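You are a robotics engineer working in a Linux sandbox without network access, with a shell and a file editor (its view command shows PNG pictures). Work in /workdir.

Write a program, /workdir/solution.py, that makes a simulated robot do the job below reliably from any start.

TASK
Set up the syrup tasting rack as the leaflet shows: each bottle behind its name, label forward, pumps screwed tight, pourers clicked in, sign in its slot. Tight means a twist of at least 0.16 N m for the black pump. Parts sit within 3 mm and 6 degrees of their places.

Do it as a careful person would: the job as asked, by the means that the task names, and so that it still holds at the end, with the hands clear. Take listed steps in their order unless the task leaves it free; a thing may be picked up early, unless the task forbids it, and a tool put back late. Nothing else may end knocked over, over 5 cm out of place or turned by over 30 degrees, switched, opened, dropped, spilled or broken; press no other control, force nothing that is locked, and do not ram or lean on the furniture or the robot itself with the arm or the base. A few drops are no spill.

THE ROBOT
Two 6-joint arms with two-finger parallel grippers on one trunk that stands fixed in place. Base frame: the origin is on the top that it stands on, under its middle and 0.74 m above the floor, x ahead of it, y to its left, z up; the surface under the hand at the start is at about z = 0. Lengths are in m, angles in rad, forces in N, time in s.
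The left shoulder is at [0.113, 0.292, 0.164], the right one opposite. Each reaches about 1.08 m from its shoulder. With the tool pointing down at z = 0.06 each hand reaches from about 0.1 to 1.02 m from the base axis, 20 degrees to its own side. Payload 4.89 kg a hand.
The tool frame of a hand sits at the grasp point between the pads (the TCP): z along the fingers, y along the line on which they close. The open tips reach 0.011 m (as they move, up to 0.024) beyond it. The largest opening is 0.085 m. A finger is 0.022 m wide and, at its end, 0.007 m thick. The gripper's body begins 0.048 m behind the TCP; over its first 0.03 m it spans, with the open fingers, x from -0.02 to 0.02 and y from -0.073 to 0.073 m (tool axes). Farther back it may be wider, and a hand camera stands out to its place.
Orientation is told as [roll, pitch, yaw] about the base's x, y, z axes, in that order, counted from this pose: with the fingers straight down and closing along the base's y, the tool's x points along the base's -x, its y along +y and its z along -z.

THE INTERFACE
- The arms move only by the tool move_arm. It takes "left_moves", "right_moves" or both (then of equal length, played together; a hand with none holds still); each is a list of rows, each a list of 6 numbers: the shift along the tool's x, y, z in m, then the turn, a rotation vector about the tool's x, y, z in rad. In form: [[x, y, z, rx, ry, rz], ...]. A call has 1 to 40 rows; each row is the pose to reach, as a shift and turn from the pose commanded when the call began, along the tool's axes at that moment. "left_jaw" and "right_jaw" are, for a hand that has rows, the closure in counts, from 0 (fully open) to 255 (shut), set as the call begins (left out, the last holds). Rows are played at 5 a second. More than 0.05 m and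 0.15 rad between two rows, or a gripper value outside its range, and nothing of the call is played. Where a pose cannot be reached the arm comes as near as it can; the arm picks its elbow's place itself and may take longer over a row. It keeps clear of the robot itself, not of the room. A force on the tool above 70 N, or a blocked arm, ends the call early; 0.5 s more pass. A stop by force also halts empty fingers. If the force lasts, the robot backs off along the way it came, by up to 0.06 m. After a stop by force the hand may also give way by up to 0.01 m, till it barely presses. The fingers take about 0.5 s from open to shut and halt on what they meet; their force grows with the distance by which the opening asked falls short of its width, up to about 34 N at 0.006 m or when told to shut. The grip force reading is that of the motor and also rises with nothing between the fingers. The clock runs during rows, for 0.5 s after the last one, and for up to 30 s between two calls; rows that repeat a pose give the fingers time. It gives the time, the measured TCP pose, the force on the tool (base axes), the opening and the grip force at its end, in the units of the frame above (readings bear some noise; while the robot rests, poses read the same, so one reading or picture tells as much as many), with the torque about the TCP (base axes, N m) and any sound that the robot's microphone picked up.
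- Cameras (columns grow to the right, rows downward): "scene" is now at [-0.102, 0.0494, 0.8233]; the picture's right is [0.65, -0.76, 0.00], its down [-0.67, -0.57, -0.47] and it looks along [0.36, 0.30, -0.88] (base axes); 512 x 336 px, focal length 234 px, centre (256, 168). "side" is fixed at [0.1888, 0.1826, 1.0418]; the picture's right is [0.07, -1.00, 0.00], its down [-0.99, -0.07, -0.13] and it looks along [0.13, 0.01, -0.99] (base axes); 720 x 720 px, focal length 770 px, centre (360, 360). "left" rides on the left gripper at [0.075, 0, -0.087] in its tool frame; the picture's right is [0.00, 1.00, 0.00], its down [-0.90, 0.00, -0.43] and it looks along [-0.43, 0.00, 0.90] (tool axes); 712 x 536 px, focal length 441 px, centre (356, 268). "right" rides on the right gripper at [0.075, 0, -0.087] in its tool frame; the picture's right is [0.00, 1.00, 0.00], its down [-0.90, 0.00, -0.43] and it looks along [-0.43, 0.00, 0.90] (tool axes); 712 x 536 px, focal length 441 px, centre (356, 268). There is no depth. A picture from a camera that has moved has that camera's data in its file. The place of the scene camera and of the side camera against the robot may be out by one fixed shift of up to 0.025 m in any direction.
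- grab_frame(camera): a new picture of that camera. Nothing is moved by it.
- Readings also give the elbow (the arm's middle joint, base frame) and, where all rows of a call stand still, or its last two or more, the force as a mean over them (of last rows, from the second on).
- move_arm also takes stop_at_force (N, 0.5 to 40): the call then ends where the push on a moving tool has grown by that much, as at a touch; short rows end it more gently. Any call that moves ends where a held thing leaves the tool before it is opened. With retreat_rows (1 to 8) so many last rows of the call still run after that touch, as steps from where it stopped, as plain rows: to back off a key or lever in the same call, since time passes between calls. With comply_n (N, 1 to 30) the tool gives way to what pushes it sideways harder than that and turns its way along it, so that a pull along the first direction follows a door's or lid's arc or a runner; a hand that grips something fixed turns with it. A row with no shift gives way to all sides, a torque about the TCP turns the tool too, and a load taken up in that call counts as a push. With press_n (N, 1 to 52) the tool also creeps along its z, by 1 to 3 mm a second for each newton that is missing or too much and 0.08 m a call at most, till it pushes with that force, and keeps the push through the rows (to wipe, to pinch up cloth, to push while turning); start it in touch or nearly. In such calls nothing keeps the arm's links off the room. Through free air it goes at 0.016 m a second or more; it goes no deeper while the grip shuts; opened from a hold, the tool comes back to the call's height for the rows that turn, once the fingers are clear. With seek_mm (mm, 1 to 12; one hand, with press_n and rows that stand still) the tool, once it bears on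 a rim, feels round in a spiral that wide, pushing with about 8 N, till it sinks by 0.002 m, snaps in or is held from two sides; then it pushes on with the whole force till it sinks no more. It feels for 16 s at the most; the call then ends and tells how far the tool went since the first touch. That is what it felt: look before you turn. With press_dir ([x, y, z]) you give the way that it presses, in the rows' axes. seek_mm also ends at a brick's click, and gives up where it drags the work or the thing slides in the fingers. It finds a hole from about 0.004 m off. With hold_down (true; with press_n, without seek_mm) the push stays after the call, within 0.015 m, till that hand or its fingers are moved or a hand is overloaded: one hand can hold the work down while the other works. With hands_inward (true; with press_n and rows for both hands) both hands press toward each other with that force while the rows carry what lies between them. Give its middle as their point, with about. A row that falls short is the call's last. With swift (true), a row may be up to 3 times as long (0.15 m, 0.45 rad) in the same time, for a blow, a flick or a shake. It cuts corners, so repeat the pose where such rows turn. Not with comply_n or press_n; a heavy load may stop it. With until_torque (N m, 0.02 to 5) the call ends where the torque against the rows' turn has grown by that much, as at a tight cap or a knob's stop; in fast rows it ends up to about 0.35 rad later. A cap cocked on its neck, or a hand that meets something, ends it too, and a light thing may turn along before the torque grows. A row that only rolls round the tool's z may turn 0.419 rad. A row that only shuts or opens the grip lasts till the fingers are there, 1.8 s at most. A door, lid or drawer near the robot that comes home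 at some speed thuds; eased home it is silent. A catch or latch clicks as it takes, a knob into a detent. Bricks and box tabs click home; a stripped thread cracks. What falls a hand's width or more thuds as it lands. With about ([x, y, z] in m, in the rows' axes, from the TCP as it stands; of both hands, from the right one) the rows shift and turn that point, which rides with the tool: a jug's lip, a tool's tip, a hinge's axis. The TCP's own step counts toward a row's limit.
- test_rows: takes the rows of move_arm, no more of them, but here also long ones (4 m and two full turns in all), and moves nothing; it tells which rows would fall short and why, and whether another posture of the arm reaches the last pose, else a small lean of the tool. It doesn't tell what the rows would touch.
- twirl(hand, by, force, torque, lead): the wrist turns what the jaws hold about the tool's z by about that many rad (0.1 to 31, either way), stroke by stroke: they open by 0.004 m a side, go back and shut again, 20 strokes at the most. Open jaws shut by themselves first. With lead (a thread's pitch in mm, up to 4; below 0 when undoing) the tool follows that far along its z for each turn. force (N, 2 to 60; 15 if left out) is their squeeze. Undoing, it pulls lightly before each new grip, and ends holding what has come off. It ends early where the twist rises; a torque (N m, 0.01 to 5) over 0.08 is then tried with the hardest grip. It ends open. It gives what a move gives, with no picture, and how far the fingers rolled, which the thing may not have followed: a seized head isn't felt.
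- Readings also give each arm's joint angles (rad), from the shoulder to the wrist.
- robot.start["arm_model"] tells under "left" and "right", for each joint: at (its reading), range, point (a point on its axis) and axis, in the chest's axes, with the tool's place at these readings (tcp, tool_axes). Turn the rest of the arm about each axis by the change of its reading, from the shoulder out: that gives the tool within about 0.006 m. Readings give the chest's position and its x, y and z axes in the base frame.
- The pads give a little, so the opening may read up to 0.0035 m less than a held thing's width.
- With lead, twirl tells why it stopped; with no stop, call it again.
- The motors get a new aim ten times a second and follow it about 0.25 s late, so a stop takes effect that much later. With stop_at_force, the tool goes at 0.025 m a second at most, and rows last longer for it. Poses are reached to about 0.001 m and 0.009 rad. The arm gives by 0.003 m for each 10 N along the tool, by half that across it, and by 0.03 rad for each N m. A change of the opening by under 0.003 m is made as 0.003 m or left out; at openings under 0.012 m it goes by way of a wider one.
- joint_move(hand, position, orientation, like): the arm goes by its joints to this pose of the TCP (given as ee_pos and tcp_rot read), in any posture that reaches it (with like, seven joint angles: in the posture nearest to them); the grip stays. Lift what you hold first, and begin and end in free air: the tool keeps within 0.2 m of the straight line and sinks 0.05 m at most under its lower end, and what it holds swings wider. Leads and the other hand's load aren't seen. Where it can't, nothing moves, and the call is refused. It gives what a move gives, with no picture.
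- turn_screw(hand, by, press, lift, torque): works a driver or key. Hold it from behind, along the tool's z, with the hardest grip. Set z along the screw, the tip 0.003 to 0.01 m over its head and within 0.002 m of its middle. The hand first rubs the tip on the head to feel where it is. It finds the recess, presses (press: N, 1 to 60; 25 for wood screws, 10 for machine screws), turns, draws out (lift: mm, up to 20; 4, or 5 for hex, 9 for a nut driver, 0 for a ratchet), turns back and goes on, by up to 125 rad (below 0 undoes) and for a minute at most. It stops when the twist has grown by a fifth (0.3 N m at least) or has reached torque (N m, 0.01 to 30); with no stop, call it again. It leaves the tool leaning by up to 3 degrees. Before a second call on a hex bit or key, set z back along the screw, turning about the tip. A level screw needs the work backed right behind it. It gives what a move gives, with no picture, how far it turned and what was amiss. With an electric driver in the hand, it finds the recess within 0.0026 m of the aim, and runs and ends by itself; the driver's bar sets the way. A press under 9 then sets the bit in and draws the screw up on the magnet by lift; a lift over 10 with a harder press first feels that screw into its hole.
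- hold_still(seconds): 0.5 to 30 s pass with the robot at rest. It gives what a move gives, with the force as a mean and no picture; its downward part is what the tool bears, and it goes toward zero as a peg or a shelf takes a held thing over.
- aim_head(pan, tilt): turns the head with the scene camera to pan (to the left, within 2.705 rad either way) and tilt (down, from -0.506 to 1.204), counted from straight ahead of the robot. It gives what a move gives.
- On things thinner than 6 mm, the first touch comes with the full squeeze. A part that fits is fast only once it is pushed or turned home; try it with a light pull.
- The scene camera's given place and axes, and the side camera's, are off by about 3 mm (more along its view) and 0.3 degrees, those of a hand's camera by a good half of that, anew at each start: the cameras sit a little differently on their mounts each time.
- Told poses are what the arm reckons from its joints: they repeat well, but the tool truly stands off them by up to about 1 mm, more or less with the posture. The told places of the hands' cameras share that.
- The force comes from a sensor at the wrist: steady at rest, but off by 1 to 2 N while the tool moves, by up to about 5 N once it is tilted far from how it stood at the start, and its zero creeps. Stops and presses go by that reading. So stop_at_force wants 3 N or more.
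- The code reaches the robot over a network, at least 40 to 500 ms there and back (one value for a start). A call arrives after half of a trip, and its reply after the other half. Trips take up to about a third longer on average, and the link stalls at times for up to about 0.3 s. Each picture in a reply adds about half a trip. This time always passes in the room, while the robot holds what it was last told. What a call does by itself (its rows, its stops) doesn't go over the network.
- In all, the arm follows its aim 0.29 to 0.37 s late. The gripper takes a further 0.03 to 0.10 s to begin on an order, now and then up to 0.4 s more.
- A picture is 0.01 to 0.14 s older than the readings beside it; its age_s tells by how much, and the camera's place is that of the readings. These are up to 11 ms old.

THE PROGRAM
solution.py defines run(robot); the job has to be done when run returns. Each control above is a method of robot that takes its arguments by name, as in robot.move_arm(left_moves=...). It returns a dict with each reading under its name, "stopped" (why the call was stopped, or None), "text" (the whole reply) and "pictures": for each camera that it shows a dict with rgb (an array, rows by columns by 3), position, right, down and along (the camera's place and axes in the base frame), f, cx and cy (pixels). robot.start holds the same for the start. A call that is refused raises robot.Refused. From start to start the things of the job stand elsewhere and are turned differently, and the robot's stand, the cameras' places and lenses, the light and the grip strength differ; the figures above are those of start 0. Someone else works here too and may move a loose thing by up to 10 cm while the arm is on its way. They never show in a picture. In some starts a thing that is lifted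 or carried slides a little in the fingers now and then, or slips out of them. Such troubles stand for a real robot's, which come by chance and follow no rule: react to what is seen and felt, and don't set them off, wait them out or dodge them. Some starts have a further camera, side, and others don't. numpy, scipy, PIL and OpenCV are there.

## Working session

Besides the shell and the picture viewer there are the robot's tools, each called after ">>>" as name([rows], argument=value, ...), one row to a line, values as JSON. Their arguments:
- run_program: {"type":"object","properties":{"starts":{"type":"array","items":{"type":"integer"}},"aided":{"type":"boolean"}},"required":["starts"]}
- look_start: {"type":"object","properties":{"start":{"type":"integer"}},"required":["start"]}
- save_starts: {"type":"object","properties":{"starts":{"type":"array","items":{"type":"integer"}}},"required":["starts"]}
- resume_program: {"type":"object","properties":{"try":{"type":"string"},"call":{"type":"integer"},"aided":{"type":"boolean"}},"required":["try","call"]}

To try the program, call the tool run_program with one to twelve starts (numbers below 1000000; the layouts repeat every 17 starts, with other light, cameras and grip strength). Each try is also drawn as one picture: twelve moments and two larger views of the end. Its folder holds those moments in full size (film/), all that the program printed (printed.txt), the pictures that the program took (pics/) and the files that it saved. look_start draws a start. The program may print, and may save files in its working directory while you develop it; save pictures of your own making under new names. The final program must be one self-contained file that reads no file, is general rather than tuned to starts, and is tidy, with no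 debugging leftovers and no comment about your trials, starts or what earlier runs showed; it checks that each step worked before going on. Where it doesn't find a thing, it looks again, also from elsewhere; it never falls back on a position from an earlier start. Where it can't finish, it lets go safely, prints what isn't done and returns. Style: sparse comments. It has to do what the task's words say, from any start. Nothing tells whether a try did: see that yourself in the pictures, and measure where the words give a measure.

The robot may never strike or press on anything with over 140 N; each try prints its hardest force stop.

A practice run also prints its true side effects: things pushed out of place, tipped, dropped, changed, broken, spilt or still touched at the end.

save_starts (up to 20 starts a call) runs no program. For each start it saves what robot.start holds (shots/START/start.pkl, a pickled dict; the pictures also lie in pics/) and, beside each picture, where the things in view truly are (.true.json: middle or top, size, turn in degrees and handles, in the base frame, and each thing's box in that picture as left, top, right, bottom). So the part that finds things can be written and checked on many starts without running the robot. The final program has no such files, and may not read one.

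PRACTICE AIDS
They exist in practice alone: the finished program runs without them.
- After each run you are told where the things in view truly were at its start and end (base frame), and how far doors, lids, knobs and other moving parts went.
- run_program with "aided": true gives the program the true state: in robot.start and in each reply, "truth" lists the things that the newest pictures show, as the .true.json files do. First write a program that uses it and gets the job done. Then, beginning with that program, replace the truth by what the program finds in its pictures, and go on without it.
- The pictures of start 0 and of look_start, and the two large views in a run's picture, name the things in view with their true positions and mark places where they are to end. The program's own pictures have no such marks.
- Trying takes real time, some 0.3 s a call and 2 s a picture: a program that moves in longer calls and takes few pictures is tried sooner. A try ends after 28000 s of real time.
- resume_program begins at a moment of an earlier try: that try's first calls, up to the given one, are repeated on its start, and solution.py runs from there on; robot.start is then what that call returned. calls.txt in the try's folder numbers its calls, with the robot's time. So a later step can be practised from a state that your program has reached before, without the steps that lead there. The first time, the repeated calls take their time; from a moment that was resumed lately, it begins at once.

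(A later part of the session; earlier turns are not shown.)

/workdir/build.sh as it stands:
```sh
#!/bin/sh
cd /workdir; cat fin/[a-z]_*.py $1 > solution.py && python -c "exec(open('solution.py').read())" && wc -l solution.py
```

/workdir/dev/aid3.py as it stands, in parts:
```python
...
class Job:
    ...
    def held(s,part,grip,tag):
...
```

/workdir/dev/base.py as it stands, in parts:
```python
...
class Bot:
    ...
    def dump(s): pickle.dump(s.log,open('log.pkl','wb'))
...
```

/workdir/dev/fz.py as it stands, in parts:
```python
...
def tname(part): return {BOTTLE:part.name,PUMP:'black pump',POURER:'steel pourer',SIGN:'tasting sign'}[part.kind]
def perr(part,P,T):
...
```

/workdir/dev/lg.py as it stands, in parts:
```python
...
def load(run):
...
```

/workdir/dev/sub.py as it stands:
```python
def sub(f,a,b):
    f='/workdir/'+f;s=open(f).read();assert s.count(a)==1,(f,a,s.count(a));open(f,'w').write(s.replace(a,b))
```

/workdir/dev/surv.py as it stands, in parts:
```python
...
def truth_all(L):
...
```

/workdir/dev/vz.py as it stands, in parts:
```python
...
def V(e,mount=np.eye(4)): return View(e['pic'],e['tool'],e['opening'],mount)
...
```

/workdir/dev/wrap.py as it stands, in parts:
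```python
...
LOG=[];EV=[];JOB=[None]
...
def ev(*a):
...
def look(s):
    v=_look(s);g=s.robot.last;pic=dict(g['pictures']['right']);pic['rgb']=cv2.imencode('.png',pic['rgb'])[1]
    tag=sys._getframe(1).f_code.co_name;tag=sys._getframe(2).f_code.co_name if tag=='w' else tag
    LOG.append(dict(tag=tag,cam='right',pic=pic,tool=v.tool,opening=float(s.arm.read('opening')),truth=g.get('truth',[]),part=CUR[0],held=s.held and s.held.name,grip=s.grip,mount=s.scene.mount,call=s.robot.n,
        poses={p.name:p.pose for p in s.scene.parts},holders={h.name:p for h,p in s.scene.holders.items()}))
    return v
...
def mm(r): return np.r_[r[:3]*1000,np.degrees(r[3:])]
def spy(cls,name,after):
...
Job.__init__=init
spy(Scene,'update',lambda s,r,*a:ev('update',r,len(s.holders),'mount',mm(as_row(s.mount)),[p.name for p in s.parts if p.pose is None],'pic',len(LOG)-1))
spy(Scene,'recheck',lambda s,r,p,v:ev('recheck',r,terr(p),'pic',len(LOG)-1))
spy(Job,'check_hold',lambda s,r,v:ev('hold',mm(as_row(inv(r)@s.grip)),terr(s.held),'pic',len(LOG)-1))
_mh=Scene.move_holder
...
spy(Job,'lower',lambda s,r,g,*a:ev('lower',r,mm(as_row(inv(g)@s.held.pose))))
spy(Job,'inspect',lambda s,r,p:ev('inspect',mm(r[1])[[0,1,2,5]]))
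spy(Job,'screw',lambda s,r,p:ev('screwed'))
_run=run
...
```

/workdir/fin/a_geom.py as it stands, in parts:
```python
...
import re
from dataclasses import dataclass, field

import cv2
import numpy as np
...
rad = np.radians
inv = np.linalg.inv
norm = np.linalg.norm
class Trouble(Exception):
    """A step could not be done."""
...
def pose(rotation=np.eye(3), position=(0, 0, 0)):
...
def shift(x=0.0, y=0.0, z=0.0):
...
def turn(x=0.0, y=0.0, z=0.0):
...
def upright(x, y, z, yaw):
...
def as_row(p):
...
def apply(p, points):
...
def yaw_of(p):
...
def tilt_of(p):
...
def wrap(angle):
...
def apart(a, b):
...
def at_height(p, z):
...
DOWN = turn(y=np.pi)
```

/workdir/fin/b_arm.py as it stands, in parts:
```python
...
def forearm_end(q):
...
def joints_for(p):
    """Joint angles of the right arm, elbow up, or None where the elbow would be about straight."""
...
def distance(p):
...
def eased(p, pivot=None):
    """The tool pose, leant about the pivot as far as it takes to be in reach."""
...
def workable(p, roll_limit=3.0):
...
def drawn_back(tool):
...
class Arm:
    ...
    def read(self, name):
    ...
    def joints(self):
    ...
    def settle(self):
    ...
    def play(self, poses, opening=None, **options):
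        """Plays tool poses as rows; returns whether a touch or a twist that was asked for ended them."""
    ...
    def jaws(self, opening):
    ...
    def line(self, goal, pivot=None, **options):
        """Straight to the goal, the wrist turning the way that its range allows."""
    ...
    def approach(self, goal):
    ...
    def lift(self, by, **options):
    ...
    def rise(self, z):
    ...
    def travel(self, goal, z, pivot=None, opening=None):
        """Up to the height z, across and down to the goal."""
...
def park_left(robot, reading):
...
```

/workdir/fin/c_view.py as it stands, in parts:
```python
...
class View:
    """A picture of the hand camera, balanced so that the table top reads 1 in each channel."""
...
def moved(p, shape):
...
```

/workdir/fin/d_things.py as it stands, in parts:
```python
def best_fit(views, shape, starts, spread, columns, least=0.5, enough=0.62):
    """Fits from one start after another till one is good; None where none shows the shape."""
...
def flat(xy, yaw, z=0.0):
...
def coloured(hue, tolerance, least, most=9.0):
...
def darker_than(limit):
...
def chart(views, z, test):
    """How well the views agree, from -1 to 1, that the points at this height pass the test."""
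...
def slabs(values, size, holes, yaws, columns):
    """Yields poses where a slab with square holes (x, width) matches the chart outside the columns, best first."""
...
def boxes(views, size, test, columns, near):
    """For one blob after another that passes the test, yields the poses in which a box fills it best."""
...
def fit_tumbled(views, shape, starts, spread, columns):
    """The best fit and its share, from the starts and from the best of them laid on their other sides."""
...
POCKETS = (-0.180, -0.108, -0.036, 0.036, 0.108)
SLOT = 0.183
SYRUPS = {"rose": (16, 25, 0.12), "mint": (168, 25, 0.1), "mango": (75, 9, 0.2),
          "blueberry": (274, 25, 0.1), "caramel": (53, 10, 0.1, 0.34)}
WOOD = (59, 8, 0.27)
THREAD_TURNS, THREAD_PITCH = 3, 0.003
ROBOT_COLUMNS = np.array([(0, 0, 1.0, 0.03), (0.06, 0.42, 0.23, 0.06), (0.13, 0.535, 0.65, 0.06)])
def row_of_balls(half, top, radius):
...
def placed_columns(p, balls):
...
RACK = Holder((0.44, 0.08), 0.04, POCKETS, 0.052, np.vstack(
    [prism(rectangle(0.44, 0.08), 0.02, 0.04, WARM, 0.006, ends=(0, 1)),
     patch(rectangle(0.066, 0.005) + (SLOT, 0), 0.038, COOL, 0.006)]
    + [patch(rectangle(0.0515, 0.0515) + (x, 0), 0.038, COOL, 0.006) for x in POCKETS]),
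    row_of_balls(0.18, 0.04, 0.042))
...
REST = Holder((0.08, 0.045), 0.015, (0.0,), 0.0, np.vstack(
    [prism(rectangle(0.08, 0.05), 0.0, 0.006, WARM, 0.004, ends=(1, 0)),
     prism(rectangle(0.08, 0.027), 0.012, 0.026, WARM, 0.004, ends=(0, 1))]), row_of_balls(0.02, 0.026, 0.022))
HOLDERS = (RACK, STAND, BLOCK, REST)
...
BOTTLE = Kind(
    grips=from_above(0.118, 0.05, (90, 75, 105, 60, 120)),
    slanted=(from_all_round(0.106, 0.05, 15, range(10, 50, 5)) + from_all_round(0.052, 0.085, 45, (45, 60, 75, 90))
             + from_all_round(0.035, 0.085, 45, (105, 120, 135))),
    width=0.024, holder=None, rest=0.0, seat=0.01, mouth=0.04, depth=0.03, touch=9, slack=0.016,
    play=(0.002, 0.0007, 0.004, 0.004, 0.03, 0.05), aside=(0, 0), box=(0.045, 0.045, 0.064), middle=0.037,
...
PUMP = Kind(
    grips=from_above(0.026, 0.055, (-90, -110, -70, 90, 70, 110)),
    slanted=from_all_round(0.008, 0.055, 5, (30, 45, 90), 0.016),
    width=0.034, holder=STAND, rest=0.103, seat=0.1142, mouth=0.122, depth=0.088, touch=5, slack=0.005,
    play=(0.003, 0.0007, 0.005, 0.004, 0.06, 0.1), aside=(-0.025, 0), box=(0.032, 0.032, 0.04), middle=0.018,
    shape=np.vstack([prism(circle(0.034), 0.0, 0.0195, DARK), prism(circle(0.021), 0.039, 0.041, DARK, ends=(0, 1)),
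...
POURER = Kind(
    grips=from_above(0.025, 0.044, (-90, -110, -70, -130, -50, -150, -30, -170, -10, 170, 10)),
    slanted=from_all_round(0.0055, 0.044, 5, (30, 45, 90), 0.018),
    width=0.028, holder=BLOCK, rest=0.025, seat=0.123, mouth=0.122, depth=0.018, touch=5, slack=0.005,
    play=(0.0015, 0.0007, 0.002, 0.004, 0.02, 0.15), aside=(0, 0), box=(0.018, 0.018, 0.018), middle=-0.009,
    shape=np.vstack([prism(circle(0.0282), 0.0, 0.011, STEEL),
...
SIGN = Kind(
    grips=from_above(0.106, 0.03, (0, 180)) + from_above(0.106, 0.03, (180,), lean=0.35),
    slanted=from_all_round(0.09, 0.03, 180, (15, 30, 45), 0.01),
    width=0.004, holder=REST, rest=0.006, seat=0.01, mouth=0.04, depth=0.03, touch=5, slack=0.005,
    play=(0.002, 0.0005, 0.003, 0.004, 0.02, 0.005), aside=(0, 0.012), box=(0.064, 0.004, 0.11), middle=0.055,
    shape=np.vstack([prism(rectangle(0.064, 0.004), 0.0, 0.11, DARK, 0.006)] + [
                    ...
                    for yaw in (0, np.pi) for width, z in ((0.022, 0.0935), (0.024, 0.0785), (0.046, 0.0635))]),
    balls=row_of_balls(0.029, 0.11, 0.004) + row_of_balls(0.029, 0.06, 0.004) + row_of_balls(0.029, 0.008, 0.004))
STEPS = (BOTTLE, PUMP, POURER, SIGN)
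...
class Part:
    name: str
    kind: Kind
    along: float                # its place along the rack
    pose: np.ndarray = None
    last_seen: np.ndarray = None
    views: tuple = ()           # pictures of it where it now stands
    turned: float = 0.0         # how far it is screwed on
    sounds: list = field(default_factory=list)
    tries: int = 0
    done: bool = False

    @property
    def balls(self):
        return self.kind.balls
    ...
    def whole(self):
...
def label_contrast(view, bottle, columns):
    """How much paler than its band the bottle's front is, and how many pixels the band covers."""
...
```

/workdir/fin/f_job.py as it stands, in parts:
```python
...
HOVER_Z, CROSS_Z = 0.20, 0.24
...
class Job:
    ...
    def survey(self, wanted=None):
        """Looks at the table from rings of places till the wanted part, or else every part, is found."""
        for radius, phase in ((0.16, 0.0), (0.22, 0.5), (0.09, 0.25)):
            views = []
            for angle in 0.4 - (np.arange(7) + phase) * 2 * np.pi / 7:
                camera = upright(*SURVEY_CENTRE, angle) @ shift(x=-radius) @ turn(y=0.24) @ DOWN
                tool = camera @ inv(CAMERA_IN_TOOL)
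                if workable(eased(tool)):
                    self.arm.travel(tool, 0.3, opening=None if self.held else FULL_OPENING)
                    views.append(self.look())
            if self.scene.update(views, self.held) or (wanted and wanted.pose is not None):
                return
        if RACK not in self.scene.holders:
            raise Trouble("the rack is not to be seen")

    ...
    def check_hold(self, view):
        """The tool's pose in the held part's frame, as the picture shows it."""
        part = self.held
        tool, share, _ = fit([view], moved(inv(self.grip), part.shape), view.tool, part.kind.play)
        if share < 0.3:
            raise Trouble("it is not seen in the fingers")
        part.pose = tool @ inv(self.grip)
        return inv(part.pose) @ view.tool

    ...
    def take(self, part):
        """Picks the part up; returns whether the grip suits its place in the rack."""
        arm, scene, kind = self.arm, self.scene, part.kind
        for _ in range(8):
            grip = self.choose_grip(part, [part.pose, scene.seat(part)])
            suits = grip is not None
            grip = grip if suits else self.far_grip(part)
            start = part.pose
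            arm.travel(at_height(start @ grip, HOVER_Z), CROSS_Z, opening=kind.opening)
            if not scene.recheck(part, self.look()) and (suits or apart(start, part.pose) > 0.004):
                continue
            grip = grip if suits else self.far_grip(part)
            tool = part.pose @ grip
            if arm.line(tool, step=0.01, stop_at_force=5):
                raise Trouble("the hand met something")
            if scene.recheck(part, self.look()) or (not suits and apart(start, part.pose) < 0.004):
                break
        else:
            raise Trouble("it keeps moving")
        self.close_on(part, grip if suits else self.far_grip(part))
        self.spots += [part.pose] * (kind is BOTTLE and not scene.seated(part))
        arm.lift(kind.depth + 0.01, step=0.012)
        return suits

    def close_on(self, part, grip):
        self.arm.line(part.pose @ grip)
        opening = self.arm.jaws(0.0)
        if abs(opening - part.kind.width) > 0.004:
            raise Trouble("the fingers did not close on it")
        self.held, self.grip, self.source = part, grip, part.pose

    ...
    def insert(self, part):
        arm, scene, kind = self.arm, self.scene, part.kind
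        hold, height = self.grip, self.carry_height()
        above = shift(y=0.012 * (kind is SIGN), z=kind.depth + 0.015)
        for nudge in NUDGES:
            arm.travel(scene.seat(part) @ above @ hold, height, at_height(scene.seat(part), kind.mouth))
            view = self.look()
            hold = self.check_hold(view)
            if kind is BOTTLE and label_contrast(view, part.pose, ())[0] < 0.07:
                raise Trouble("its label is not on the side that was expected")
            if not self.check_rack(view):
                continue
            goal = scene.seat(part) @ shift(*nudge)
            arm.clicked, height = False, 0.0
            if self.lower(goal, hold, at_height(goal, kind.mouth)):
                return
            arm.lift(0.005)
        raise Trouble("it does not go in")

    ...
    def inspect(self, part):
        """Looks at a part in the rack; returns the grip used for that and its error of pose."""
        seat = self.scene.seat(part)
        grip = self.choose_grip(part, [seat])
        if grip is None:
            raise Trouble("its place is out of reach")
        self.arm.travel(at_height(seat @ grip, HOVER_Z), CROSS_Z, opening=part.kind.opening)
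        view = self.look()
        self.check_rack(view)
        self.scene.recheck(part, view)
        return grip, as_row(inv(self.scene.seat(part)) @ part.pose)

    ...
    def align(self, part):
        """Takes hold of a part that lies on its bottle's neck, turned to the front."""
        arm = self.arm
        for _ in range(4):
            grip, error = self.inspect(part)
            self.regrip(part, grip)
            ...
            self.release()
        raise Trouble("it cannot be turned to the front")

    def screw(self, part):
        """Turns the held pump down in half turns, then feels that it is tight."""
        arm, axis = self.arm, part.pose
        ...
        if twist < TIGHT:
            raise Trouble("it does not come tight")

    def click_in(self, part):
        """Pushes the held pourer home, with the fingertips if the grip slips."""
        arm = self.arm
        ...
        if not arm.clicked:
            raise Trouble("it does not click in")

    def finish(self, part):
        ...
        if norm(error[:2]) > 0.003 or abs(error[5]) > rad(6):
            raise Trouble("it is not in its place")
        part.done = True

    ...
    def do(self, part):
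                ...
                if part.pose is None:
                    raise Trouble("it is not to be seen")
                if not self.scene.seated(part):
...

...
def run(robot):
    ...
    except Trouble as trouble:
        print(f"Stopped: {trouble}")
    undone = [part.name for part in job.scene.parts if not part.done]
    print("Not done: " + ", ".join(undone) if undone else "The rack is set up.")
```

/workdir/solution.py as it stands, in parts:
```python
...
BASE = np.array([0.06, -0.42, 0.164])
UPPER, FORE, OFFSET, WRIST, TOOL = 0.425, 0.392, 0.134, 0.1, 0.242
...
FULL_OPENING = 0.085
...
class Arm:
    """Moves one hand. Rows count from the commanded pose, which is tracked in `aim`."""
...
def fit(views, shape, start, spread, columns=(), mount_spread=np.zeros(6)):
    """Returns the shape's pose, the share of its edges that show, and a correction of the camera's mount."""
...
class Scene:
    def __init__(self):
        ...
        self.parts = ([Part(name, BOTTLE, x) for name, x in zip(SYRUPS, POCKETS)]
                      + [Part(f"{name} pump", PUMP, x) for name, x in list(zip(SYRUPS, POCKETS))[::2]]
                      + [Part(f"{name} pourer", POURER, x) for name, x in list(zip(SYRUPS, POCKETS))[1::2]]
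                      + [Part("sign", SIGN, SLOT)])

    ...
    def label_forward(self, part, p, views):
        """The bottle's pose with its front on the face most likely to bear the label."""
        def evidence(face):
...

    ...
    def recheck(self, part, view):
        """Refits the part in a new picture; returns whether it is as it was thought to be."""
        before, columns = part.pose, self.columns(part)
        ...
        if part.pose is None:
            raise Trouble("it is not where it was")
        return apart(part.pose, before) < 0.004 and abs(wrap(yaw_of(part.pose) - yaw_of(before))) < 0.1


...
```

```bash
cd /workdir && python - <<'EOF'
exec(open('/workdir/dev/sub.py').read())
sub('fin/d_things.py','''row_of_balls(0.029, 0.11, 0.004) + row_of_balls(0.029, 0.06, 0.004) + row_of_balls(0.029, 0.008, 0.004))''','''row_of_balls(0.029, 0.11, 0.004) + [(x, 0, z, 0.004) for x in (-0.029, 0.029) for z in (0.004, 0.04, 0.075)])''')
EOF
cat > fin/e_scene.py <<'EOF'


# ---------------------------------------------------------------- what is known of the table

MOUNT_SPREAD = (0.002, 0.002, 0.003, 0.004, 0.004, 0.004)
MOST_TRIES = 7


def nearest(views, place, count):
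    return sorted(views, key=lambda view: apart(view.camera, place))[:count]


class Scene:
    def __init__(self):
        self.mount, self.calibrated = np.eye(4), False
        self.holders = {}
        pockets = list(zip(SYRUPS, POCKETS))
        self.parts = ([Part(name, BOTTLE, x) for name, x in pockets]
                      + [Part(f"{name} pump", PUMP, x) for name, x in pockets[::2]]
                      + [Part(f"{name} pourer", POURER, x) for name, x in pockets[1::2]]
                      + [Part("sign", SIGN, SLOT)])

    def seat(self, part):
        return self.holders[RACK] @ shift(part.along, 0, part.kind.seat - THREAD_PITCH * part.turned / (2 * np.pi))

    def seated(self, part):
        if not part.standing:
            return False
        error = as_row(inv(self.seat(part)) @ part.pose)
        return norm(error[:3]) < 0.014 and (part.kind in (PUMP, POURER) or abs(error[5]) < 0.4)

    def next_part(self):
        """The first in the leaflet's order of the parts that can be placed now."""
        def ready(part):
            return part.kind is BOTTLE or all(bottle.done for bottle in self.parts[:5] if bottle.along == part.along)

        def rank(part):
            far = part.kind is BOTTLE and part.pose is not None and distance(part.pose)
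            return STEPS.index(part.kind), not part.standing, part.tries, far
        return min((part for part in self.parts if not part.done and part.tries < MOST_TRIES and ready(part)),
                   key=rank, default=None)

    def columns(self, without=None):
        things = list(self.holders.items()) + [(part, part.pose) for part in self.parts]
        return np.vstack([ROBOT_COLUMNS] + [placed_columns(p, thing.balls) for thing, p in things
                                            if thing is not without and p is not None])

    def move_holder(self, holder, p):
        if holder is RACK and RACK in self.holders:
            for part in filter(self.seated, self.parts):
                part.pose = p @ inv(self.holders[RACK]) @ part.pose
        self.holders[holder] = p

    def find_holder(self, views, holder, taken):
        known = [self.holders[holder]] if holder in self.holders else []
        p = best_fit(views, holder.shape, known, flat(0.002, 0.01), self.columns(holder), least=0.6)
        if p is None:
            yaws = np.arange(0, 2 * np.pi if holder is RACK else np.pi, 0.02 / max(holder.size[0], 0.2))
            starts = slabs(chart(views, holder.level, coloured(*WOOD)), holder.size,
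                           [(x, holder.hole) for x in holder.places], yaws, taken)
            p = best_fit(views, holder.shape, chain(starts, known), flat(0.003, 0.008 / holder.size[0]), (), 0.33, 0.55)
        if p is not None and holder is RACK and not self.calibrated:
            p, _, self.mount = fit(views, holder.shape, p, flat(0.001, 0.003), mount_spread=MOUNT_SPREAD)
            self.calibrated = True
        return p

    def find_standing(self, views, part):
        kind, columns = part.kind, self.columns(part)
        places = [self.seat(part)] if part.tries else []
        if kind is BOTTLE:
            p = best_fit(views, part.syrup, places, flat(0.002, 0.02), columns, least=0.45)
            if p is None:
                values = chart(views, 0.069, coloured(*SYRUPS[part.name]))
                starts = slabs(values, (0.045, 0.045), (), rad(np.arange(0, 90, 10)), columns)
                p = best_fit(views, part.syrup, starts, flat(0.006, 0.25), columns, 0.45, 0.5)
            return None if p is None else self.label_forward(part, p, views)
        if kind.holder in self.holders:
            holder = self.holders[kind.holder]
            if kind is SIGN and np.cos(yaw_of(holder) - yaw_of(self.holders[RACK])) < 0:
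                holder = holder @ turn(z=np.pi)
            others = [other.pose for other in self.parts if other.kind is kind and other.pose is not None]
            places += [p for p in (holder @ shift(x, 0, kind.rest) for x in kind.holder.places)
                       if all(apart(p, other) > 0.02 for other in others)]
        found = (self.find_at(nearest(views, place, 4), part, place) for place in places)
        return next((p for p in found if p is not None), None)

    def find_at(self, views, part, place):
        """The part standing near this place, however it is turned."""
        if part.kind is SIGN:
            return best_fit(views, part.shape, [place], flat(0.003, 0.03), self.columns(part))
        starts = [place @ turn(z=rad(yaw)) for yaw in (0, 180, 90, 270, 30, 60, 120, 150, 210, 240, 300, 330)]
        spread = flat(0.0015, 0.15, 0.003 * (apart(place, self.seat(part)) < 0.01))
        return best_fit(views, part.shape, starts, spread, self.columns(part), least=0.47)

    def find_fallen(self, views, part):
        """The part anywhere on the table and in any attitude."""
        kind, centre = part.kind, shift(z=part.kind.middle)
        shape, columns = moved(inv(centre), part.whole), self.columns(part)
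        test = coloured(*SYRUPS[part.name]) if kind is BOTTLE else darker_than(0.55 if kind is SIGN else 0.42)
        near = (self.holders[RACK] if part.last_seen is None else part.last_seen)[:2, 3]
        spread = np.r_[np.full(3, max(kind.box) / 10), np.full(3, 0.25)]
        best, best_share = None, 0.36
        for starts in boxes(views, np.array(kind.box), test, self.columns(REST), near):
            p, share = fit_tumbled(nearest(views, starts[0], 7), shape, starts, spread, columns)
            if share > best_share:
                best, best_share = p @ inv(centre), share
            if share > 0.52:
                break
        return best

    def label_forward(self, part, p, views):
        """The bottle's pose with its front on the face most likely to bear the label."""
        def evidence(face):
            seen = [label_contrast(view, face, self.columns(part)) for view in views]
            return sum(min(area, 400) * (np.clip(contrast, 0, 0.2) - 0.07) for contrast, area in seen if area > 60)
        return max((p @ turn(z=k * np.pi / 2) for k in range(4)), key=evidence)

    def update(self, views, anywhere=False):
        """Finds the holders and the loose parts anew; returns the parts that it misses."""
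        taken, loose = ROBOT_COLUMNS, [part for part in self.parts if not part.done]
        for part in loose:
            part.last_seen, part.pose = part.last_seen if part.pose is None else part.pose, None
            part.views = tuple(views)
        for holder in HOLDERS:
            p = self.find_holder(views, holder, taken)
            if p is not None:
                self.move_holder(holder, p)
                taken = np.vstack([taken, placed_columns(p, holder.balls)])
            elif holder is RACK:
                return loose
        for find in (self.find_standing, self.find_fallen)[:1 + anywhere]:
            for part in loose:
                if part.pose is None and part.tries < MOST_TRIES:
                    part.pose = find(views, part)
        return [part for part in loose if part.pose is None and part.tries < MOST_TRIES]

    def recheck(self, part, view):
        """Refits the part in a new picture; returns whether it is as it was thought to be."""
        before, columns = part.pose, self.columns(part)
        if not part.standing:
            p = best_fit([view], part.whole, [before], (0.002,) * 3 + (0.04,) * 3, columns, least=0.4)
        elif part.kind is BOTTLE:
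            fits = [fit([view], shape, before, flat(0.003, 0.05), columns)[:2] for shape in (part.syrup, part.shape)]
            p, share = max(fits, key=lambda result: result[1])
            part.views += (view,)
            p = self.label_forward(part, p, part.views) if share > 0.4 else None
        elif part.kind is POURER and not self.seated(part):
            p = best_fit([view], part.shape, [before], flat(0.002, 0.05), columns, least=0.25)
        else:
            p = self.find_at([view], part, before)
        if p is None:
            raise Trouble("it is not where it was")
        part.pose, change = p, as_row(inv(before) @ p)
        return norm(change[:3]) < 0.004 and norm(change[3:]) < 0.1
EOF
cat > fin/f_plan.py <<'EOF'


# ---------------------------------------------------------------- choosing grips

MOST_LEAN = rad(56)


def hand_points(opening):
    """Points on the outside of the fingers, the gripper and its camera, in the tool frame."""
    finger = opening / 2 + 0.012
    slices = [(0.011, finger - 0.004, 0.022), (0.011, finger, 0.0), (0.015, finger + 0.008, -0.022),
              (0.02, finger / 2 + 0.04, -0.036), (0.02, 0.073, -0.048)]
    points = [(i * x, j * y, z) for x, y, z in slices for i in (-1, 0, 1) for j in (-1, 1)]
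    points += [(i * 0.02, y, -0.048) for i in (-1, 1) for y in np.linspace(-0.06, 0.06, 9)]
    points += [(0.042 * np.cos(a), 0.042 * np.sin(a), -0.074) for a in np.arange(16) * np.pi / 8]
    points += [(x, y, -0.072) for x in (0.055, 0.075, 0.097) for y in (-0.024, -0.008, 0.008, 0.024)]
    return np.array(points)


def wrist_points(tool):
    """Points along the middle of the wrist and of the forearm's end."""
    forearm = [(0, 0, 0), (0, -OFFSET / 2, 0)] + [(0, -OFFSET, -z) for z in (0, 0.08, 0.16)]
    return np.vstack([apply(tool, [(0, 0, -z) for z in (0.15, 0.2, TOOL)]),
                      apply(forearm_end(joints_for(tool)), forearm)])


def gap(points, columns):
    points = np.asarray(points)[:, None]
    beside = norm(points[..., :2] - columns[:, :2], axis=2) - columns[:, 3]
    return np.maximum(beside, points[..., 2] - columns[:, 2]).min()


def lean_of(tool):
    return tilt_of(tool @ DOWN)


class Planner:
    def __init__(self, scene):
        """Notes the table among the supplied things as safe, and what lies behind them as the leaflet's."""
        self.scene, rack = scene, scene.holders[RACK]
        places = [part.pose for part in scene.parts if part.pose is not None] + [rack]
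        places += [scene.seat(part) for part in scene.parts[:5:4]]
        self.spots = [(a + b)[:2, 3] / 2 for a, b in combinations_with_replacement(places, 2)]
        rear = max((inv(rack) @ p)[1, 3] for p in places)
        self.leaflet = placed_columns(rack, [(x, rear + 0.09 + 0.4 * z, z, 0.04)
                                             for x in np.arange(-0.5, 0.25, 0.04) for z in (0.03, 0.13, 0.23)])

    def choose_grip(self, part, places):
        """The first of its ordinary grips that the arm can make at all these places with room to spare."""
        columns = self.scene.columns(part)

        def merit(grip):
            if not all(workable(shift(z=0.02 * (part.kind is BOTTLE and p is part.pose)) @ p @ grip.tool)
                       for p in places):
                return -1.0
            room = min(gap(apply(p @ grip.tool, hand_points(grip.opening)),
                           columns[norm(columns[:, :2] - p[:2, 3], axis=1) > 0.005]) for p in places)
            return min(room, 0.008) - 0.0005 * part.kind.grips.index(grip)
        grip = max(part.kind.grips, key=merit)
        return grip if merit(grip) > -1 else None

    def merit(self, p, grip, columns):
        """How good a slanted grip is on a part in this pose; minus infinity where it cannot be made."""
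        tool = p @ grip.tool
        if lean_of(tool) > MOST_LEAN or not all(workable(shift(z=z) @ tool, 2.7) for z in (0, 0.05)):
            return -np.inf
        hand, wrist = apply(tool, hand_points(grip.opening)), wrist_points(tool)
        hand = np.vstack([hand - back * tool[:3, 2] for back in (0, 0.03, 0.07)])
        room, behind = (min(gap(hand, things), gap(wrist, things) - 0.06) for things in (columns, self.leaflet))
        if room < 0.001 or hand[:, 2].min() < 0.0015 or wrist[:, 2].min() < 0.08:
            return -np.inf
        return min(room, 0.015) + 0.3 * min(behind, 0.01) - 0.01 * lean_of(tool)

    def on_free_spots(self, part, attitude, columns):
        """Poses of the part in this attitude on the roomiest spots of the table."""
        spots = sorted((spot for spot in self.spots if norm(spot - BASE[:2]) < 0.8),
                       key=lambda spot: -gap([(*spot, 0)], columns))[:15]
        p = pose(attitude[:3, :3]) @ shift(z=-part.kind.middle)
        p = shift(z=-apply(p, part.whole[:, :3])[:, 2].min()) @ p
        poses = [upright(*spot, 0, rad(yaw)) @ p for spot in spots for yaw in range(0, 360, 30)]
        return [p for p in poses if all(gap([(x, y, 0)], columns) > radius + 0.008
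                                        for x, y, _, radius in placed_columns(p, part.balls))]

    def plan(self, part):
        """A grip on the part, and the pose to set it in first where no ordinary grip takes it to its seat."""
        kind, seat, columns = part.kind, self.scene.seat(part), self.scene.columns(part)
        grip = self.choose_grip(part, [part.pose, seat]) if part.standing else None
        if grip:
            return grip, None
        middle = part.pose @ shift(z=kind.middle)
        grips = [grip for grip in kind.slanted if (tool := part.pose @ grip.tool)[2, 0] > -0.1
                 and lean_of(tool) < MOST_LEAN and apart(tool, middle) < 0.055]
        raising = [grip for grip in grips if lean_of(grip.tool) < MOST_LEAN]
        if kind is BOTTLE:
            goals = self.on_free_spots(part, np.eye(4), columns)
        else:
            goals = [seat @ turn(z=rad(yaw)) for yaw in range(0, 360, 180 if kind is SIGN else 15)]
        found = self.best_pair(part, raising, goals, columns)
        if found is None and kind is not SIGN:
            goals = [goal for goal in self.on_free_spots(part, part.pose, columns)
                     if any(self.merit(goal, grip, columns) > -0.01 for grip in raising)]
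            found = self.best_pair(part, grips, goals, columns)
        if found is None:
            raise Trouble("the hand cannot get at it")
        return found

    def best_pair(self, part, grips, goals, columns):
        picks = sorted(((self.merit(part.pose, grip, columns), grip) for grip in grips), key=lambda pick: -pick[0])
        beside = columns[norm(columns[:, :2] - self.scene.seat(part)[:2, 3], axis=1) > 0.005 * (part.kind is not BOTTLE)]
        pairs = [(merit + self.merit(goal, grip, beside), grip, goal)
                 for merit, grip in picks[:10] if merit > -np.inf for goal in goals]
        best = max(pairs, key=lambda pair: pair[0], default=(-np.inf,))
        return best[1:] if best[0] > -np.inf else None
EOF
rm -f fin/f_job.py; cat > fin/g_job.py <<'EOF'


# ---------------------------------------------------------------- the job

TABLE_CENTRE = np.array([0.33, 0.19])
CAMERA_IN_TOOL = shift(0.075, 0, -0.087)
NUDGES = ((0, 0), (0, 0), (0.0013, 0), (-0.0013, 0), (0, 0.002), (0, -0.002), (0.0026, 0), (-0.0026, 0))
TIGHT = 0.3


class Job:
    def __init__(self, robot):
        self.robot, self.scene, self.planner = robot, Scene(), None
        self.arm = Arm(robot, "right", park_left(robot, robot.aim_head(pan=-0.6, tilt=1.0)))
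        self.searches = 0
        self.held = self.grip = None
        self.hold = None        # the tool's pose in the held part's frame, as last seen
        self.source = None      # where the held part was taken from

    # ------------------------------------------------------------ looking

    def look(self):
        self.arm.settle()
        picture = self.robot.grab_frame(camera="right")["pictures"]["right"]
        return View(picture, self.arm.pose(), float(self.arm.read("opening")), self.scene.mount)

    def look_round(self, centre, radius, phase):
        views = []
        for angle in 0.4 - (np.arange(7) + phase) * 2 * np.pi / 7:
            tool = upright(*centre, 0.45, angle) @ shift(x=-radius) @ turn(y=0.24) @ DOWN @ inv(CAMERA_IN_TOOL)
            if (distance(tool) < 0.98 and workable(eased(tool))
                    and gap(apply(tool, hand_points(FULL_OPENING)), ROBOT_COLUMNS) > 0.07):
                self.arm.travel(tool, 0.3, opening=FULL_OPENING)
                views.append(self.look())
        return views

    def survey(self):
        """Looks at the table from a ring of places, and from a new one toward a part that it then misses."""
        views = self.look_round(TABLE_CENTRE, 0.16, 0.0)
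        missing = self.scene.update(views)
        if missing:
            self.searches += 1
            seen = missing[0].last_seen
            centre = TABLE_CENTRE if seen is None else (TABLE_CENTRE + seen[:2, 3]) / 2
            views += self.look_round(centre, (0.11, 0.2, 0.25)[self.searches % 3], 0.38 * self.searches % 1)
            self.scene.update(views, anywhere=True)
        if RACK not in self.scene.holders:
            raise Trouble("the rack is not to be seen")
        self.planner = self.planner or Planner(self.scene)

    def check_rack(self, view):
        scene = self.scene
        p = best_fit([view], RACK.shape, [scene.holders[RACK]], flat(0.0015, 0.004), scene.columns(RACK), least=0.33)
        if p is None:
            raise Trouble("the rack is not where it was")
        scene.move_holder(RACK, p)

    def check_hold(self, view):
        """Sees how the held part has slid in the fingers."""
        part, gripped = self.held, self.grip.tool
        shape = moved(inv(gripped), part.whole if part.kind is PUMP or lean_of(gripped) > 0.4 else part.shape)
        starts = [view.tool, view.tool @ inv(self.hold) @ gripped]
        tool = best_fit([view], shape, starts, part.kind.play, (), least=0.3, enough=1.0)
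        if tool is None:
            raise Trouble("it is not seen in the fingers")
        part.pose = tool @ inv(gripped)
        self.hold = inv(part.pose) @ view.tool

    # ------------------------------------------------------------ taking

    def take(self, part):
        """Picks the part up; returns the pose to set it in first, if the grip is not one for its seat."""
        arm, scene = self.arm, self.scene
        for _ in range(8):
            grip, goal = self.planner.plan(part)
            arm.travel(drawn_back(part.pose @ grip.tool), CROSS_Z, opening=grip.opening)
            if scene.recheck(part, self.look()):
                arm.approach(part.pose @ grip.tool)
                if scene.recheck(part, self.look()):
                    self.close_on(part, grip)
                    arm.lift(part.kind.depth + 0.01, step=0.012)
                    return goal
                arm.line(drawn_back(arm.aim))
        raise Trouble("it keeps moving")

    def close_on(self, part, grip):
        self.arm.line(part.pose @ grip.tool)
        self.held, self.grip, self.hold, self.source = part, grip, grip.tool, part.pose
        if self.arm.jaws(0.0) < part.kind.width - 0.003:
            raise Trouble("the fingers did not close on it")

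    def release(self):
        if self.held:
            self.arm.jaws(self.grip.opening)
        self.held = None
        self.arm.line(drawn_back(self.arm.aim))

    # ------------------------------------------------------------ setting down

    def carry_height(self):
        hang = max(norm(ball[:3] - self.hold[:3, 3]) + ball[3] for ball in self.held.balls)
        return self.scene.columns(self.held)[len(ROBOT_COLUMNS):, 2].max() + hang + 0.02

    def lower(self, goal, pivot=None):
        """Lowers the held part till it bears; returns whether it does so at the goal."""
        arm, kind = self.arm, self.held.kind
        arm.line(shift(z=kind.depth + 0.006) @ goal @ self.hold, pivot)
        bears = arm.line(shift(z=-0.012) @ goal @ self.hold, pivot, step=0.006, stop_at_force=kind.touch)
        self.held.pose = arm.pose() @ inv(self.hold)
        return bears and self.held.pose[2, 3] - goal[2, 3] < kind.slack

    def put(self, goal):
        """Sets the held part down by feel; returns whether it bears at the goal."""
        if apart(self.arm.aim, goal @ self.hold) > 0.01:
            self.arm.travel(shift(z=self.held.kind.depth + 0.015) @ goal @ self.hold, self.carry_height())
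        for k, nudge in enumerate(NUDGES[1:]):
            self.arm.lift(0.005 * (k > 0))
            if self.lower(shift(*nudge) @ goal):
                return True
        return False

    def relay(self, part, goal):
        if part.kind is not BOTTLE:
            self.check_hold(self.look())
        if not self.put(goal):
            raise Trouble("it cannot be set down")
        self.release()

    def insert(self, part):
        arm, scene, kind = self.arm, self.scene, part.kind
        height = self.carry_height()
        for nudge in NUDGES:
            seat = scene.seat(part)
            arm.travel(shift(z=kind.depth + 0.015) @ seat @ self.hold @ shift(*kind.aside), height,
                       at_height(seat, kind.mouth))
            view = self.look()
            self.check_hold(view)
            if kind is BOTTLE and label_contrast(view, part.pose, ())[0] < 0.07:
                raise Trouble("its label is not on the side that was expected")
            self.check_rack(view)
            goal, height = scene.seat(part) @ shift(*nudge), 0.0
            if self.lower(goal, at_height(goal, kind.mouth)):
                return
            arm.lift(0.005)
        raise Trouble("it does not go in")

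    # ------------------------------------------------------------ making fast

    def hover(self, part, places):
        grip = self.planner.choose_grip(part, places)
        if grip is None:
            raise Trouble("its place is out of reach")
        self.arm.travel(at_height(places[0] @ grip.tool, HOVER_Z), HOVER_Z, opening=grip.opening)
        return grip

    def inspect(self, part):
        """Looks at a part in the rack; returns its error of pose."""
        if apart(self.arm.aim, self.scene.seat(part)) > 0.02:
            self.arm.rise(CROSS_Z)
        self.hover(part, [self.scene.seat(part)])
        view = self.look()
        self.check_rack(view)
        self.scene.recheck(part, view)
        return as_row(inv(self.scene.seat(part)) @ part.pose)

    def regrip(self, part):
        """Takes hold of a part on its bottle; returns by how much it is turned from the front."""
        error = self.inspect(part)
        grip = self.hover(part, [part.pose, self.scene.seat(part)])
        self.arm.approach(part.pose @ grip.tool)
        self.close_on(part, grip)
        return error[5]

    def align(self, part):
        """Turns a part that lies on its bottle's neck to the front, and ends holding it."""
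        arm, clear = self.arm, 0.006 * (part.kind is PUMP)
        for _ in range(4):
            error = self.regrip(part)
            if abs(error) < rad(2.3):
                return
            part.pose = part.pose @ turn(z=-error)
            arm.lift(clear)
            arm.line(shift(z=clear) @ part.pose @ self.hold)
            arm.lift(-2 * clear, step=0.004, stop_at_force=4)
            self.release()
        raise Trouble("it cannot be turned to the front")

    def screw(self, part):
        """Turns the held pump down in half turns, then feels that it is tight."""
        arm, full = self.arm, 2 * np.pi * THREAD_TURNS
        end = np.clip(arm.joints()[5] + np.pi / 2, np.pi - 2.95, 2.95)
        while part.turned < full - 0.3:
            roll, start = arm.joints()[5], arm.aim
            by = min(end - roll, full - part.turned + 0.3)
            count = int(by / (0.2 if by > full - part.turned - 0.5 else 0.4)) + 1
            stopped = arm.play([start @ turn(z=by * k / count) for k in range(1, count + 1)],
                               press_n=4, until_torque=0.12)
            part.turned += arm.joints()[5] - roll
            if stopped or part.turned >= full - 0.3:
                break
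            z = self.scene.seat(part)[2, 3] + self.hold[2, 3]
            tool = upright(*part.pose[:2, 3], z, yaw_of(arm.aim @ DOWN)) @ DOWN
            arm.play([arm.aim] * 3 + [eased(shift(z=up) @ tool) for up in (0.021, 0.042)], self.grip.opening)
            arm.line(shift(z=0.042) @ tool @ turn(z=-np.pi))
            arm.approach(tool @ turn(z=-np.pi))
            arm.jaws(0.0)
        for _ in range(20):
            arm.line(arm.aim @ turn(z=0.035))
            twist = abs(arm.read("torque")[2])
            if twist > 0.4:
                break
        arm.line(arm.aim @ turn(z=-0.05))
        self.release()
        part.pose = self.scene.seat(part)
        if twist < TIGHT:
            raise Trouble("it does not come tight")

    def click_in(self, part):
        """Pushes the held pourer home, with the fingertips if the grip slips."""
        arm = self.arm
        for _ in range(6):
            if not part.clicked:
                arm.lift(-0.002)
        self.release()
        if not part.clicked:
            self.inspect(part)
            grip = self.hover(part, [part.pose])
            arm.jaws(0.014)
            arm.line(shift(z=0.008) @ part.pose @ grip.tool, step=0.004, stop_at_force=25)
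            arm.rise(HOVER_Z)
        if not part.clicked:
            raise Trouble("it does not click in")

    def finish(self, part):
        if part.kind is POURER:
            if not self.held:
                self.align(part)
            self.click_in(part)
        elif self.held:
            self.release()
        if part.kind is PUMP:
            (self.regrip if part.turned else self.align)(part)
            self.screw(part)
        error = self.inspect(part)
        if norm(error[:2]) > 0.003 or abs(error[5]) > rad(4.5):
            raise Trouble("it is not in its place")
        part.done = True

    # ------------------------------------------------------------ the whole

    def let_go(self):
        """Puts back what the fingers have lifted, opens them and draws the hand away."""
        arm, part = self.arm, self.held
        arm.settle()
        if part and arm.read("opening") > 0.002 and norm((arm.aim - self.source @ self.hold)[:3, 3]) > 0.012:
            try:
                self.put(self.source)
            except Trouble as trouble:
                print(f"Putting back {part.name}: {trouble}")
        self.release()
        arm.rise(CROSS_Z)

    def do(self, part):
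        part.tries += 1
        self.arm.sounds = part.sounds
        if part.pose is None:
            raise Trouble("it is not to be seen")
        if not self.scene.seated(part):
            goal = self.take(part)
            if goal is not None:
                return self.relay(part, goal)
            self.insert(part)
        self.finish(part)

    def work(self):
        part = None
        for _ in range(40):
            try:
                if part is None or not part.done:
                    self.let_go()
                    self.survey()
                part = self.scene.next_part()
                if part is None:
                    break
                self.do(part)
            except Trouble as trouble:
                print(f"{part.name if part else 'Survey'}: {trouble}")
        self.let_go()
        self.arm.travel(upright(*TABLE_CENTRE, 0.33, yaw_of(self.arm.aim @ DOWN)) @ DOWN, 0.3)


def run(robot):
    job = Job(robot)
    try:
        job.work()
    except Trouble as trouble:
        print(f"Stopped: {trouble}")
    undone = [part.name for part in job.scene.parts if not part.done]
    print("Not done: " + ", ".join(undone) if undone else "The rack is set up.")
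EOF
python - <<'EOF'
exec(open('/workdir/dev/sub.py').read())
sub('fin/a_geom.py','from dataclasses import dataclass, field\n','from dataclasses import dataclass, field\nfrom itertools import chain, combinations_with_replacement\n')
EOF
time ./build.sh
```

```text
1294 solution.py
real	0m0.607s
user	0m0.568s
sys	0m0.127s
```

```bash
cd /workdir && python - <<'EOF'
exec(open('/workdir/dev/sub.py').read())
J='fin/g_job.py'
sub(J,'''        if part and arm.read("opening") > 0.002 and norm((arm.aim - self.source @ self.hold)[:3, 3]) > 0.012:
''','''        holding = part and 0.002 < arm.read("opening") < self.grip.opening - 0.004
        if holding and norm((arm.aim - self.source @ self.hold)[:3, 3]) > 0.014:
''')
sub(J,'''        return bears and self.held.pose[2, 3] - goal[2, 3] < kind.slack
''','''        down = bears and self.held.pose[2, 3] - goal[2, 3] < kind.slack
        if down:
            self.source = self.held.pose
        return down
''')
sub(J,'''        if apart(self.arm.aim, goal @ self.hold) > 0.01:
            self.arm.travel(shift(z=self.held.kind.depth + 0.015) @ goal @ self.hold, self.carry_height())
        for k, nudge in enumerate(NUDGES[1:]):
            self.arm.lift(0.005 * (k > 0))
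            if self.lower(shift(*nudge) @ goal):
                return True
        return False
''','''        self.arm.travel(shift(z=self.held.kind.depth + 0.015) @ goal @ self.hold, self.carry_height())
        return any(self.lower(shift(*nudge) @ goal) for nudge in NUDGES[1:])
''')
sub(J,'''        self.arm.travel(at_height(places[0] @ grip.tool, HOVER_Z), HOVER_Z, opening=grip.opening)
''','''        tool = at_height(places[0] @ grip.tool, HOVER_Z)
        self.arm.travel(tool, CROSS_Z if apart(self.arm.aim, tool) > 0.02 else HOVER_Z, opening=grip.opening)
''')
sub(J,'''        if apart(self.arm.aim, self.scene.seat(part)) > 0.02:
            self.arm.rise(CROSS_Z)
''','')
sub(J,'# where the held part was taken from','# where the held part last stood')
P='fin/f_plan.py'
sub(P,'''        beside = columns[norm(columns[:, :2] - self.scene.seat(part)[:2, 3], axis=1) > 0.005 * (part.kind is not BOTTLE)]
''','')
sub(P,'self.merit(goal, grip, beside)','self.merit(goal, grip, columns)')
W='dev/wrap.py'
sub(W,"holders={h.name:p for h,p in s.scene.holders.items()}","holders={HN[h]:p for h,p in s.scene.holders.items()},hold=s.hold")
sub(W,"grip=s.grip,","grip=s.grip and s.grip.tool,")
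sub(W,"LOG=[];","HN=dict(zip(HOLDERS,('rack','pump stand','pourer block','sign rest')));LOG=[];")
sub(W,"ev('update',r,len(s.holders),'mount',mm(as_row(s.mount)),[p.name for p in s.parts if p.pose is None],'pic',len(LOG)-1)","ev('update',len(s.holders),'missing',[p.name for p in r],'fallen',[(p.name,p.pose[:3,3]*1000,p.pose[:3,2]) for p in s.parts if p.pose is not None and not p.standing],'pic',len(LOG)-1)")
sub(W,"mm(as_row(inv(r)@s.grip))","mm(as_row(inv(s.hold)@s.grip.tool))")
sub(W,"mm(r[1])[[0,1,2,5]]","mm(r)[[0,1,2,5]]")
sub(W,"spy(Job,'screw'","""spy(Planner,'plan',lambda s,r,p:r[1] is not None and ev('plan grip',mm(as_row(r[0].tool@DOWN)),'lean',int(np.degrees(lean_of(p.pose@r[0].tool))),int(np.degrees(lean_of(r[1]@r[0].tool))),'goal',r[1][:3,3]*1000,int(np.degrees(tilt_of(r[1])))))
spy(Job,'take',lambda *a:0)
spy(Job,'screw'""")
EOF
./build.sh dev/wrap.py
cat > dev/t_surv.py <<'EOF'
# offline: first-ring update on all logged surveys; prints misses and errors, and low shares
exec(open('dev/fz.py').read())
import sys
SH=[];_fit=fit
def rings(r):
    L=pickle.load(open(f'runs/{r}/log.pkl','rb'))[:7]
    for e in L: e['pic']['rgb']=cv2.imdecode(e['pic']['rgb'],1)
    return L
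_bf=best_fit
def best_fit(views,shape,starts,spread,columns,least=.5,enough=.62):
    p=_bf(views,shape,starts,spread,columns,least,enough)
    if p is not None: SH.append((len(shape),fit(views,shape,p,flat(.0003,.002),columns)[1]))
    return p
R=[os.path.basename(d) for d in sorted(glob.glob('runs/02[235]_*'))][int(sys.argv[1])::2]
for r in R:
    L=rings(r);T=truth_all(L);sc=Scene();SH.clear();t=time.time();m=sc.update([V(e) for e in L])
    E=np.array([perr(p,p.pose,T) for p in sc.parts if p.pose is not None and p.kind is not SIGN])
    print(r,'%.0fs'%(time.time()-t),[p.name for p in m],abs(E).max(0),' '.join('%d'%(100*s) for _,s in SH),flush=True)
EOF
export OMP_NUM_THREADS=1; (python dev/t_surv.py 0 > /tmp/a0 2>&1 &) ; python dev/t_surv.py 1 > /tmp/a1 2>&1; sleep 5; cat /tmp/a0 /tmp/a1
```

```text
1366 solution.py
Traceback (most recent call last):
  File "/workdir/dev/t_surv.py", line 16, in <module>
    L=rings(r);T=truth_all(L);sc=Scene();SH.clear();t=time.time();m=sc.update([V(e) for e in L])
                                                                    ~~~~~~~~~^^^^^^^^^^^^^^^^^^^
  File "<string>", line 862, in update
  File "<string>", line 813, in find_standing
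  File "<string>", line 813, in <genexpr>
  File "<string>", line 812, in <genexpr>
TypeError: nearest() takes 2 positional arguments but 3 were given
Traceback (most recent call last):
  File "/workdir/dev/t_surv.py", line 16, in <module>
    L=rings(r);T=truth_all(L);sc=Scene();SH.clear();t=time.time();m=sc.update([V(e) for e in L])
                                                                    ~~~~~~~~~^^^^^^^^^^^^^^^^^^^
  File "<string>", line 862, in update
  File "<string>", line 813, in find_standing
  File "<string>", line 813, in <genexpr>
  File "<string>", line 812, in <genexpr>
TypeError: nearest() takes 2 positional arguments but 3 were given
```

```bash
cd /workdir && sed -i 's/\bnearest(views/closest(views/g' fin/e_scene.py && grep -n "^def " dev/surv.py dev/vz.py dev/lg.py | cut -d: -f3 | cut -c1-30 | tr '\n' ' '; export OMP_NUM_THREADS=1; (python dev/t_surv.py 0 > /tmp/a0 2>&1 &) ; python dev/t_surv.py 1 > /tmp/a1 2>&1; sleep 8; cat /tmp/a0 /tmp/a1
```

```text
def truth_all(L) def calib(r) def e3(P,T,mod=360) def nearest(e,name) def tune(make,params,items,rou def shape_of(n) def tnear(e,n) def V(e,mount=np.eye(4)) def draw(view,shape,p,columns= def err(P,T) def ortho(view,P,z,x0,x1,y0,y1 def load(run) def hcat(ims) def vcat(ims) def sheet(ims,cols,out='/workd def truth_pose(t) def tp(e,name) def proj(p,X) def loadtag(run,tags,cam='righ 022_start111 9s [] [2.1 1.7 4.6] 77 64 76 52 74 62 74 68 49 74 74 71 67 69 89
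023_start113 9s [] [ 0.7  1.4 89.3] 86 70 82 56 82 67 86 72 60 83 76 79 72 64 91
023_start115 10s [] [1.1 0.5 1.7] 66 65 79 55 80 67 83 72 47 82 74 70 63 55 88
023_start117 11s [] [0.5 1.4 3.6] 87 67 82 55 77 67 86 66 46 84 81 79 58 57 75
023_start119 8s [] [0.9 1.4 3.6] 73 73 84 60 84 68 86 72 55 83 82 78 66 68 87
025_start121 10s [] [1.1 1.2 3.4] 92 74 83 55 82 74 84 78 55 83 82 81 63 55 86
025_start123 9s [] [0.8 1.3 3. ] 88 70 85 54 78 63 88 74 53 82 81 81 63 65 66
025_start125 9s [] [ 0.9  1.3 90. ] 88 62 80 50 78 62 76 66 51 77 79 77 68 63 84
025_start127 10s [] [ 0.7  0.7 90.1] 91 70 85 56 82 70 85 68 49 82 75 74 62 66 84
022_start112 8s [] [1.  0.8 1.3] 81 68 85 59 84 67 87 71 54 84 74 73 76 69 91
023_start114 9s [] [0.6 0.7 0.5] 67 71 83 55 77 67 77 74 58 83 78 81 71 79 89
023_start116 9s [] [1.6 1.2 1.2] 66 65 82 59 81 64 83 68 58 74 78 76 62 65 86
023_start118 9s [] [1.3 0.9 1.1] 89 65 84 57 76 70 86 73 55 80 82 81 62 62 90
023_start120 8s [] [0.8 0.5 1.9] 88 69 83 55 79 69 84 75 55 78 77 78 72 64 89
025_start122 10s [] [ 1.4  4.3 89.7] 88 72 85 57 77 64 85 70 50 81 78 75 63 63 85
025_start124 10s [] [1.4 0.8 1. ] 88 63 78 52 72 69 81 67 48 80 73 72 63 57 69
025_start126 9s [] [ 1.2  0.9 90.5] 84 67 82 58 86 72 89 75 58 86 79 79 60 76 84
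025_start128 8s [] [0.6 1.2 2.1] 76 64 82 58 78 68 77 73 61 77 78 78 65 64 83
```

```bash
cd /workdir && python - <<'EOF'
exec(open('/workdir/dev/sub.py').read())
sub('fin/e_scene.py',"p = best_fit(views, part.syrup, starts, flat(0.006, 0.25), columns, 0.45, 0.5)","p = best_fit(views, part.syrup, starts, flat(0.006, 0.25), columns, 0.46 if part.tries else 0.35, 0.5)")
EOF
cat > dev/t_fall.py <<'EOF'
# offline: whole update on the scenes with fallen parts
exec(open('dev/fz.py').read())
import sys
OFF={BOTTLE:(0,0,.056),PUMP:(0,-.014,-.0195),POURER:(0,-.0015,.02),SIGN:(0,0,.055)}
_ft=fit_tumbled;FS=[]
def fit_tumbled(*a):
    r=_ft(*a);FS.append(int(r[1]*100));return r
R=[os.path.basename(d) for d in sorted(glob.glob('runs/025_*'))]+['023_start114','023_start115']
os.makedirs('cache/sc',exist_ok=True)
for r in R[int(sys.argv[1])::2]:
    L=load(r);sc=Scene();sc.update([V(e) for e in L[:7]]);pl=Planner(sc)
    L=[e for e in L if e['part']=='dropped'] if r[:3]=='025' else L[-13:-7]
    T=truth_all(L);views=[V(e,sc.mount) for e in L];FS.clear()
    for p in sc.parts: p.tries=1
    t=time.time();m=sc.update(views,True);print(r,'%.0fs'%(time.time()-t),'missing',[p.name for p in m],FS)
    for p in sc.parts:
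        if p.pose is None: continue
        c=apply(p.pose,OFF[p.kind]);tt=min((t for t in T['truth'] if tname(p) in t['name']),key=lambda t:norm(c-t['centre']))
        d=(c-tt['centre'])*1000;dt=np.degrees(tilt_of(p.pose))-tt['tilt']
        if not p.standing or norm(d)>3 or abs(dt)>3: print('   ',p.name,'BAD' if norm(d)>4 or abs(dt)>5 else '',d,'tilt',tt['tilt'],'%.1f'%dt,flush=True)
    pickle.dump(([p.pose for p in sc.parts],[sc.holders.get(h) for h in HOLDERS],pl.spots,pl.leaflet),open(f'cache/sc/{r}.pkl','wb'))
EOF
export OMP_NUM_THREADS=1; (timeout 560 python dev/t_fall.py 0 > /tmp/a0 2>&1 &) ; timeout 560 python dev/t_fall.py 1 > /tmp/a1 2>&1; sleep 15; cat /tmp/a0 /tmp/a1
```

```text
025_start121 208s missing ['caramel pump', 'blueberry pourer'] [43, 29, 30, 27, 32, 25, 27, 28, 24, 26, 24, 26, 74]
    mango pump  [ 0.3 -0.3  0.8] tilt 90 -0.1
    sign  [0.4 0.4 0.3] tilt 76 -0.1
025_start123 210s missing ['mango pump', 'caramel pump', 'blueberry pourer'] [25, 26, 30, 18, 25, 26, 30, 29, 27, 31, 25, 27, 71]
    sign BAD [273.8 -39.1 -48.7] tilt 0 90.6
025_start122 206s missing [] [52, 55, 34, 24, 43, 22, 25, 27, 22, 38, 44, 65]
    rose  [-1.1 -0.6  0.6] tilt 34 -1.8
    mango pump  [-2.3 -2.2  1.3] tilt 90 1.3
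    caramel pump  [-2.4 -2.2  1.2] tilt 90 0.7
    blueberry pourer BAD [ 25.2 -25.5  -2.3] tilt 0 24.2
    sign  [-1.  -1.2 -1.4] tilt 94 -0.2
025_start124 194s missing ['blueberry pourer'] [58, 38, 38, 38, 38, 55, 24, 25, 22, 22]
    rose  [-0.3  0.7 -0.3] tilt 90 -0.4
    mint BAD [-18.9  32.   -3.7] tilt 90 1.9
    caramel pump  [0.3 1.9 1.1] tilt 90 1.3
```

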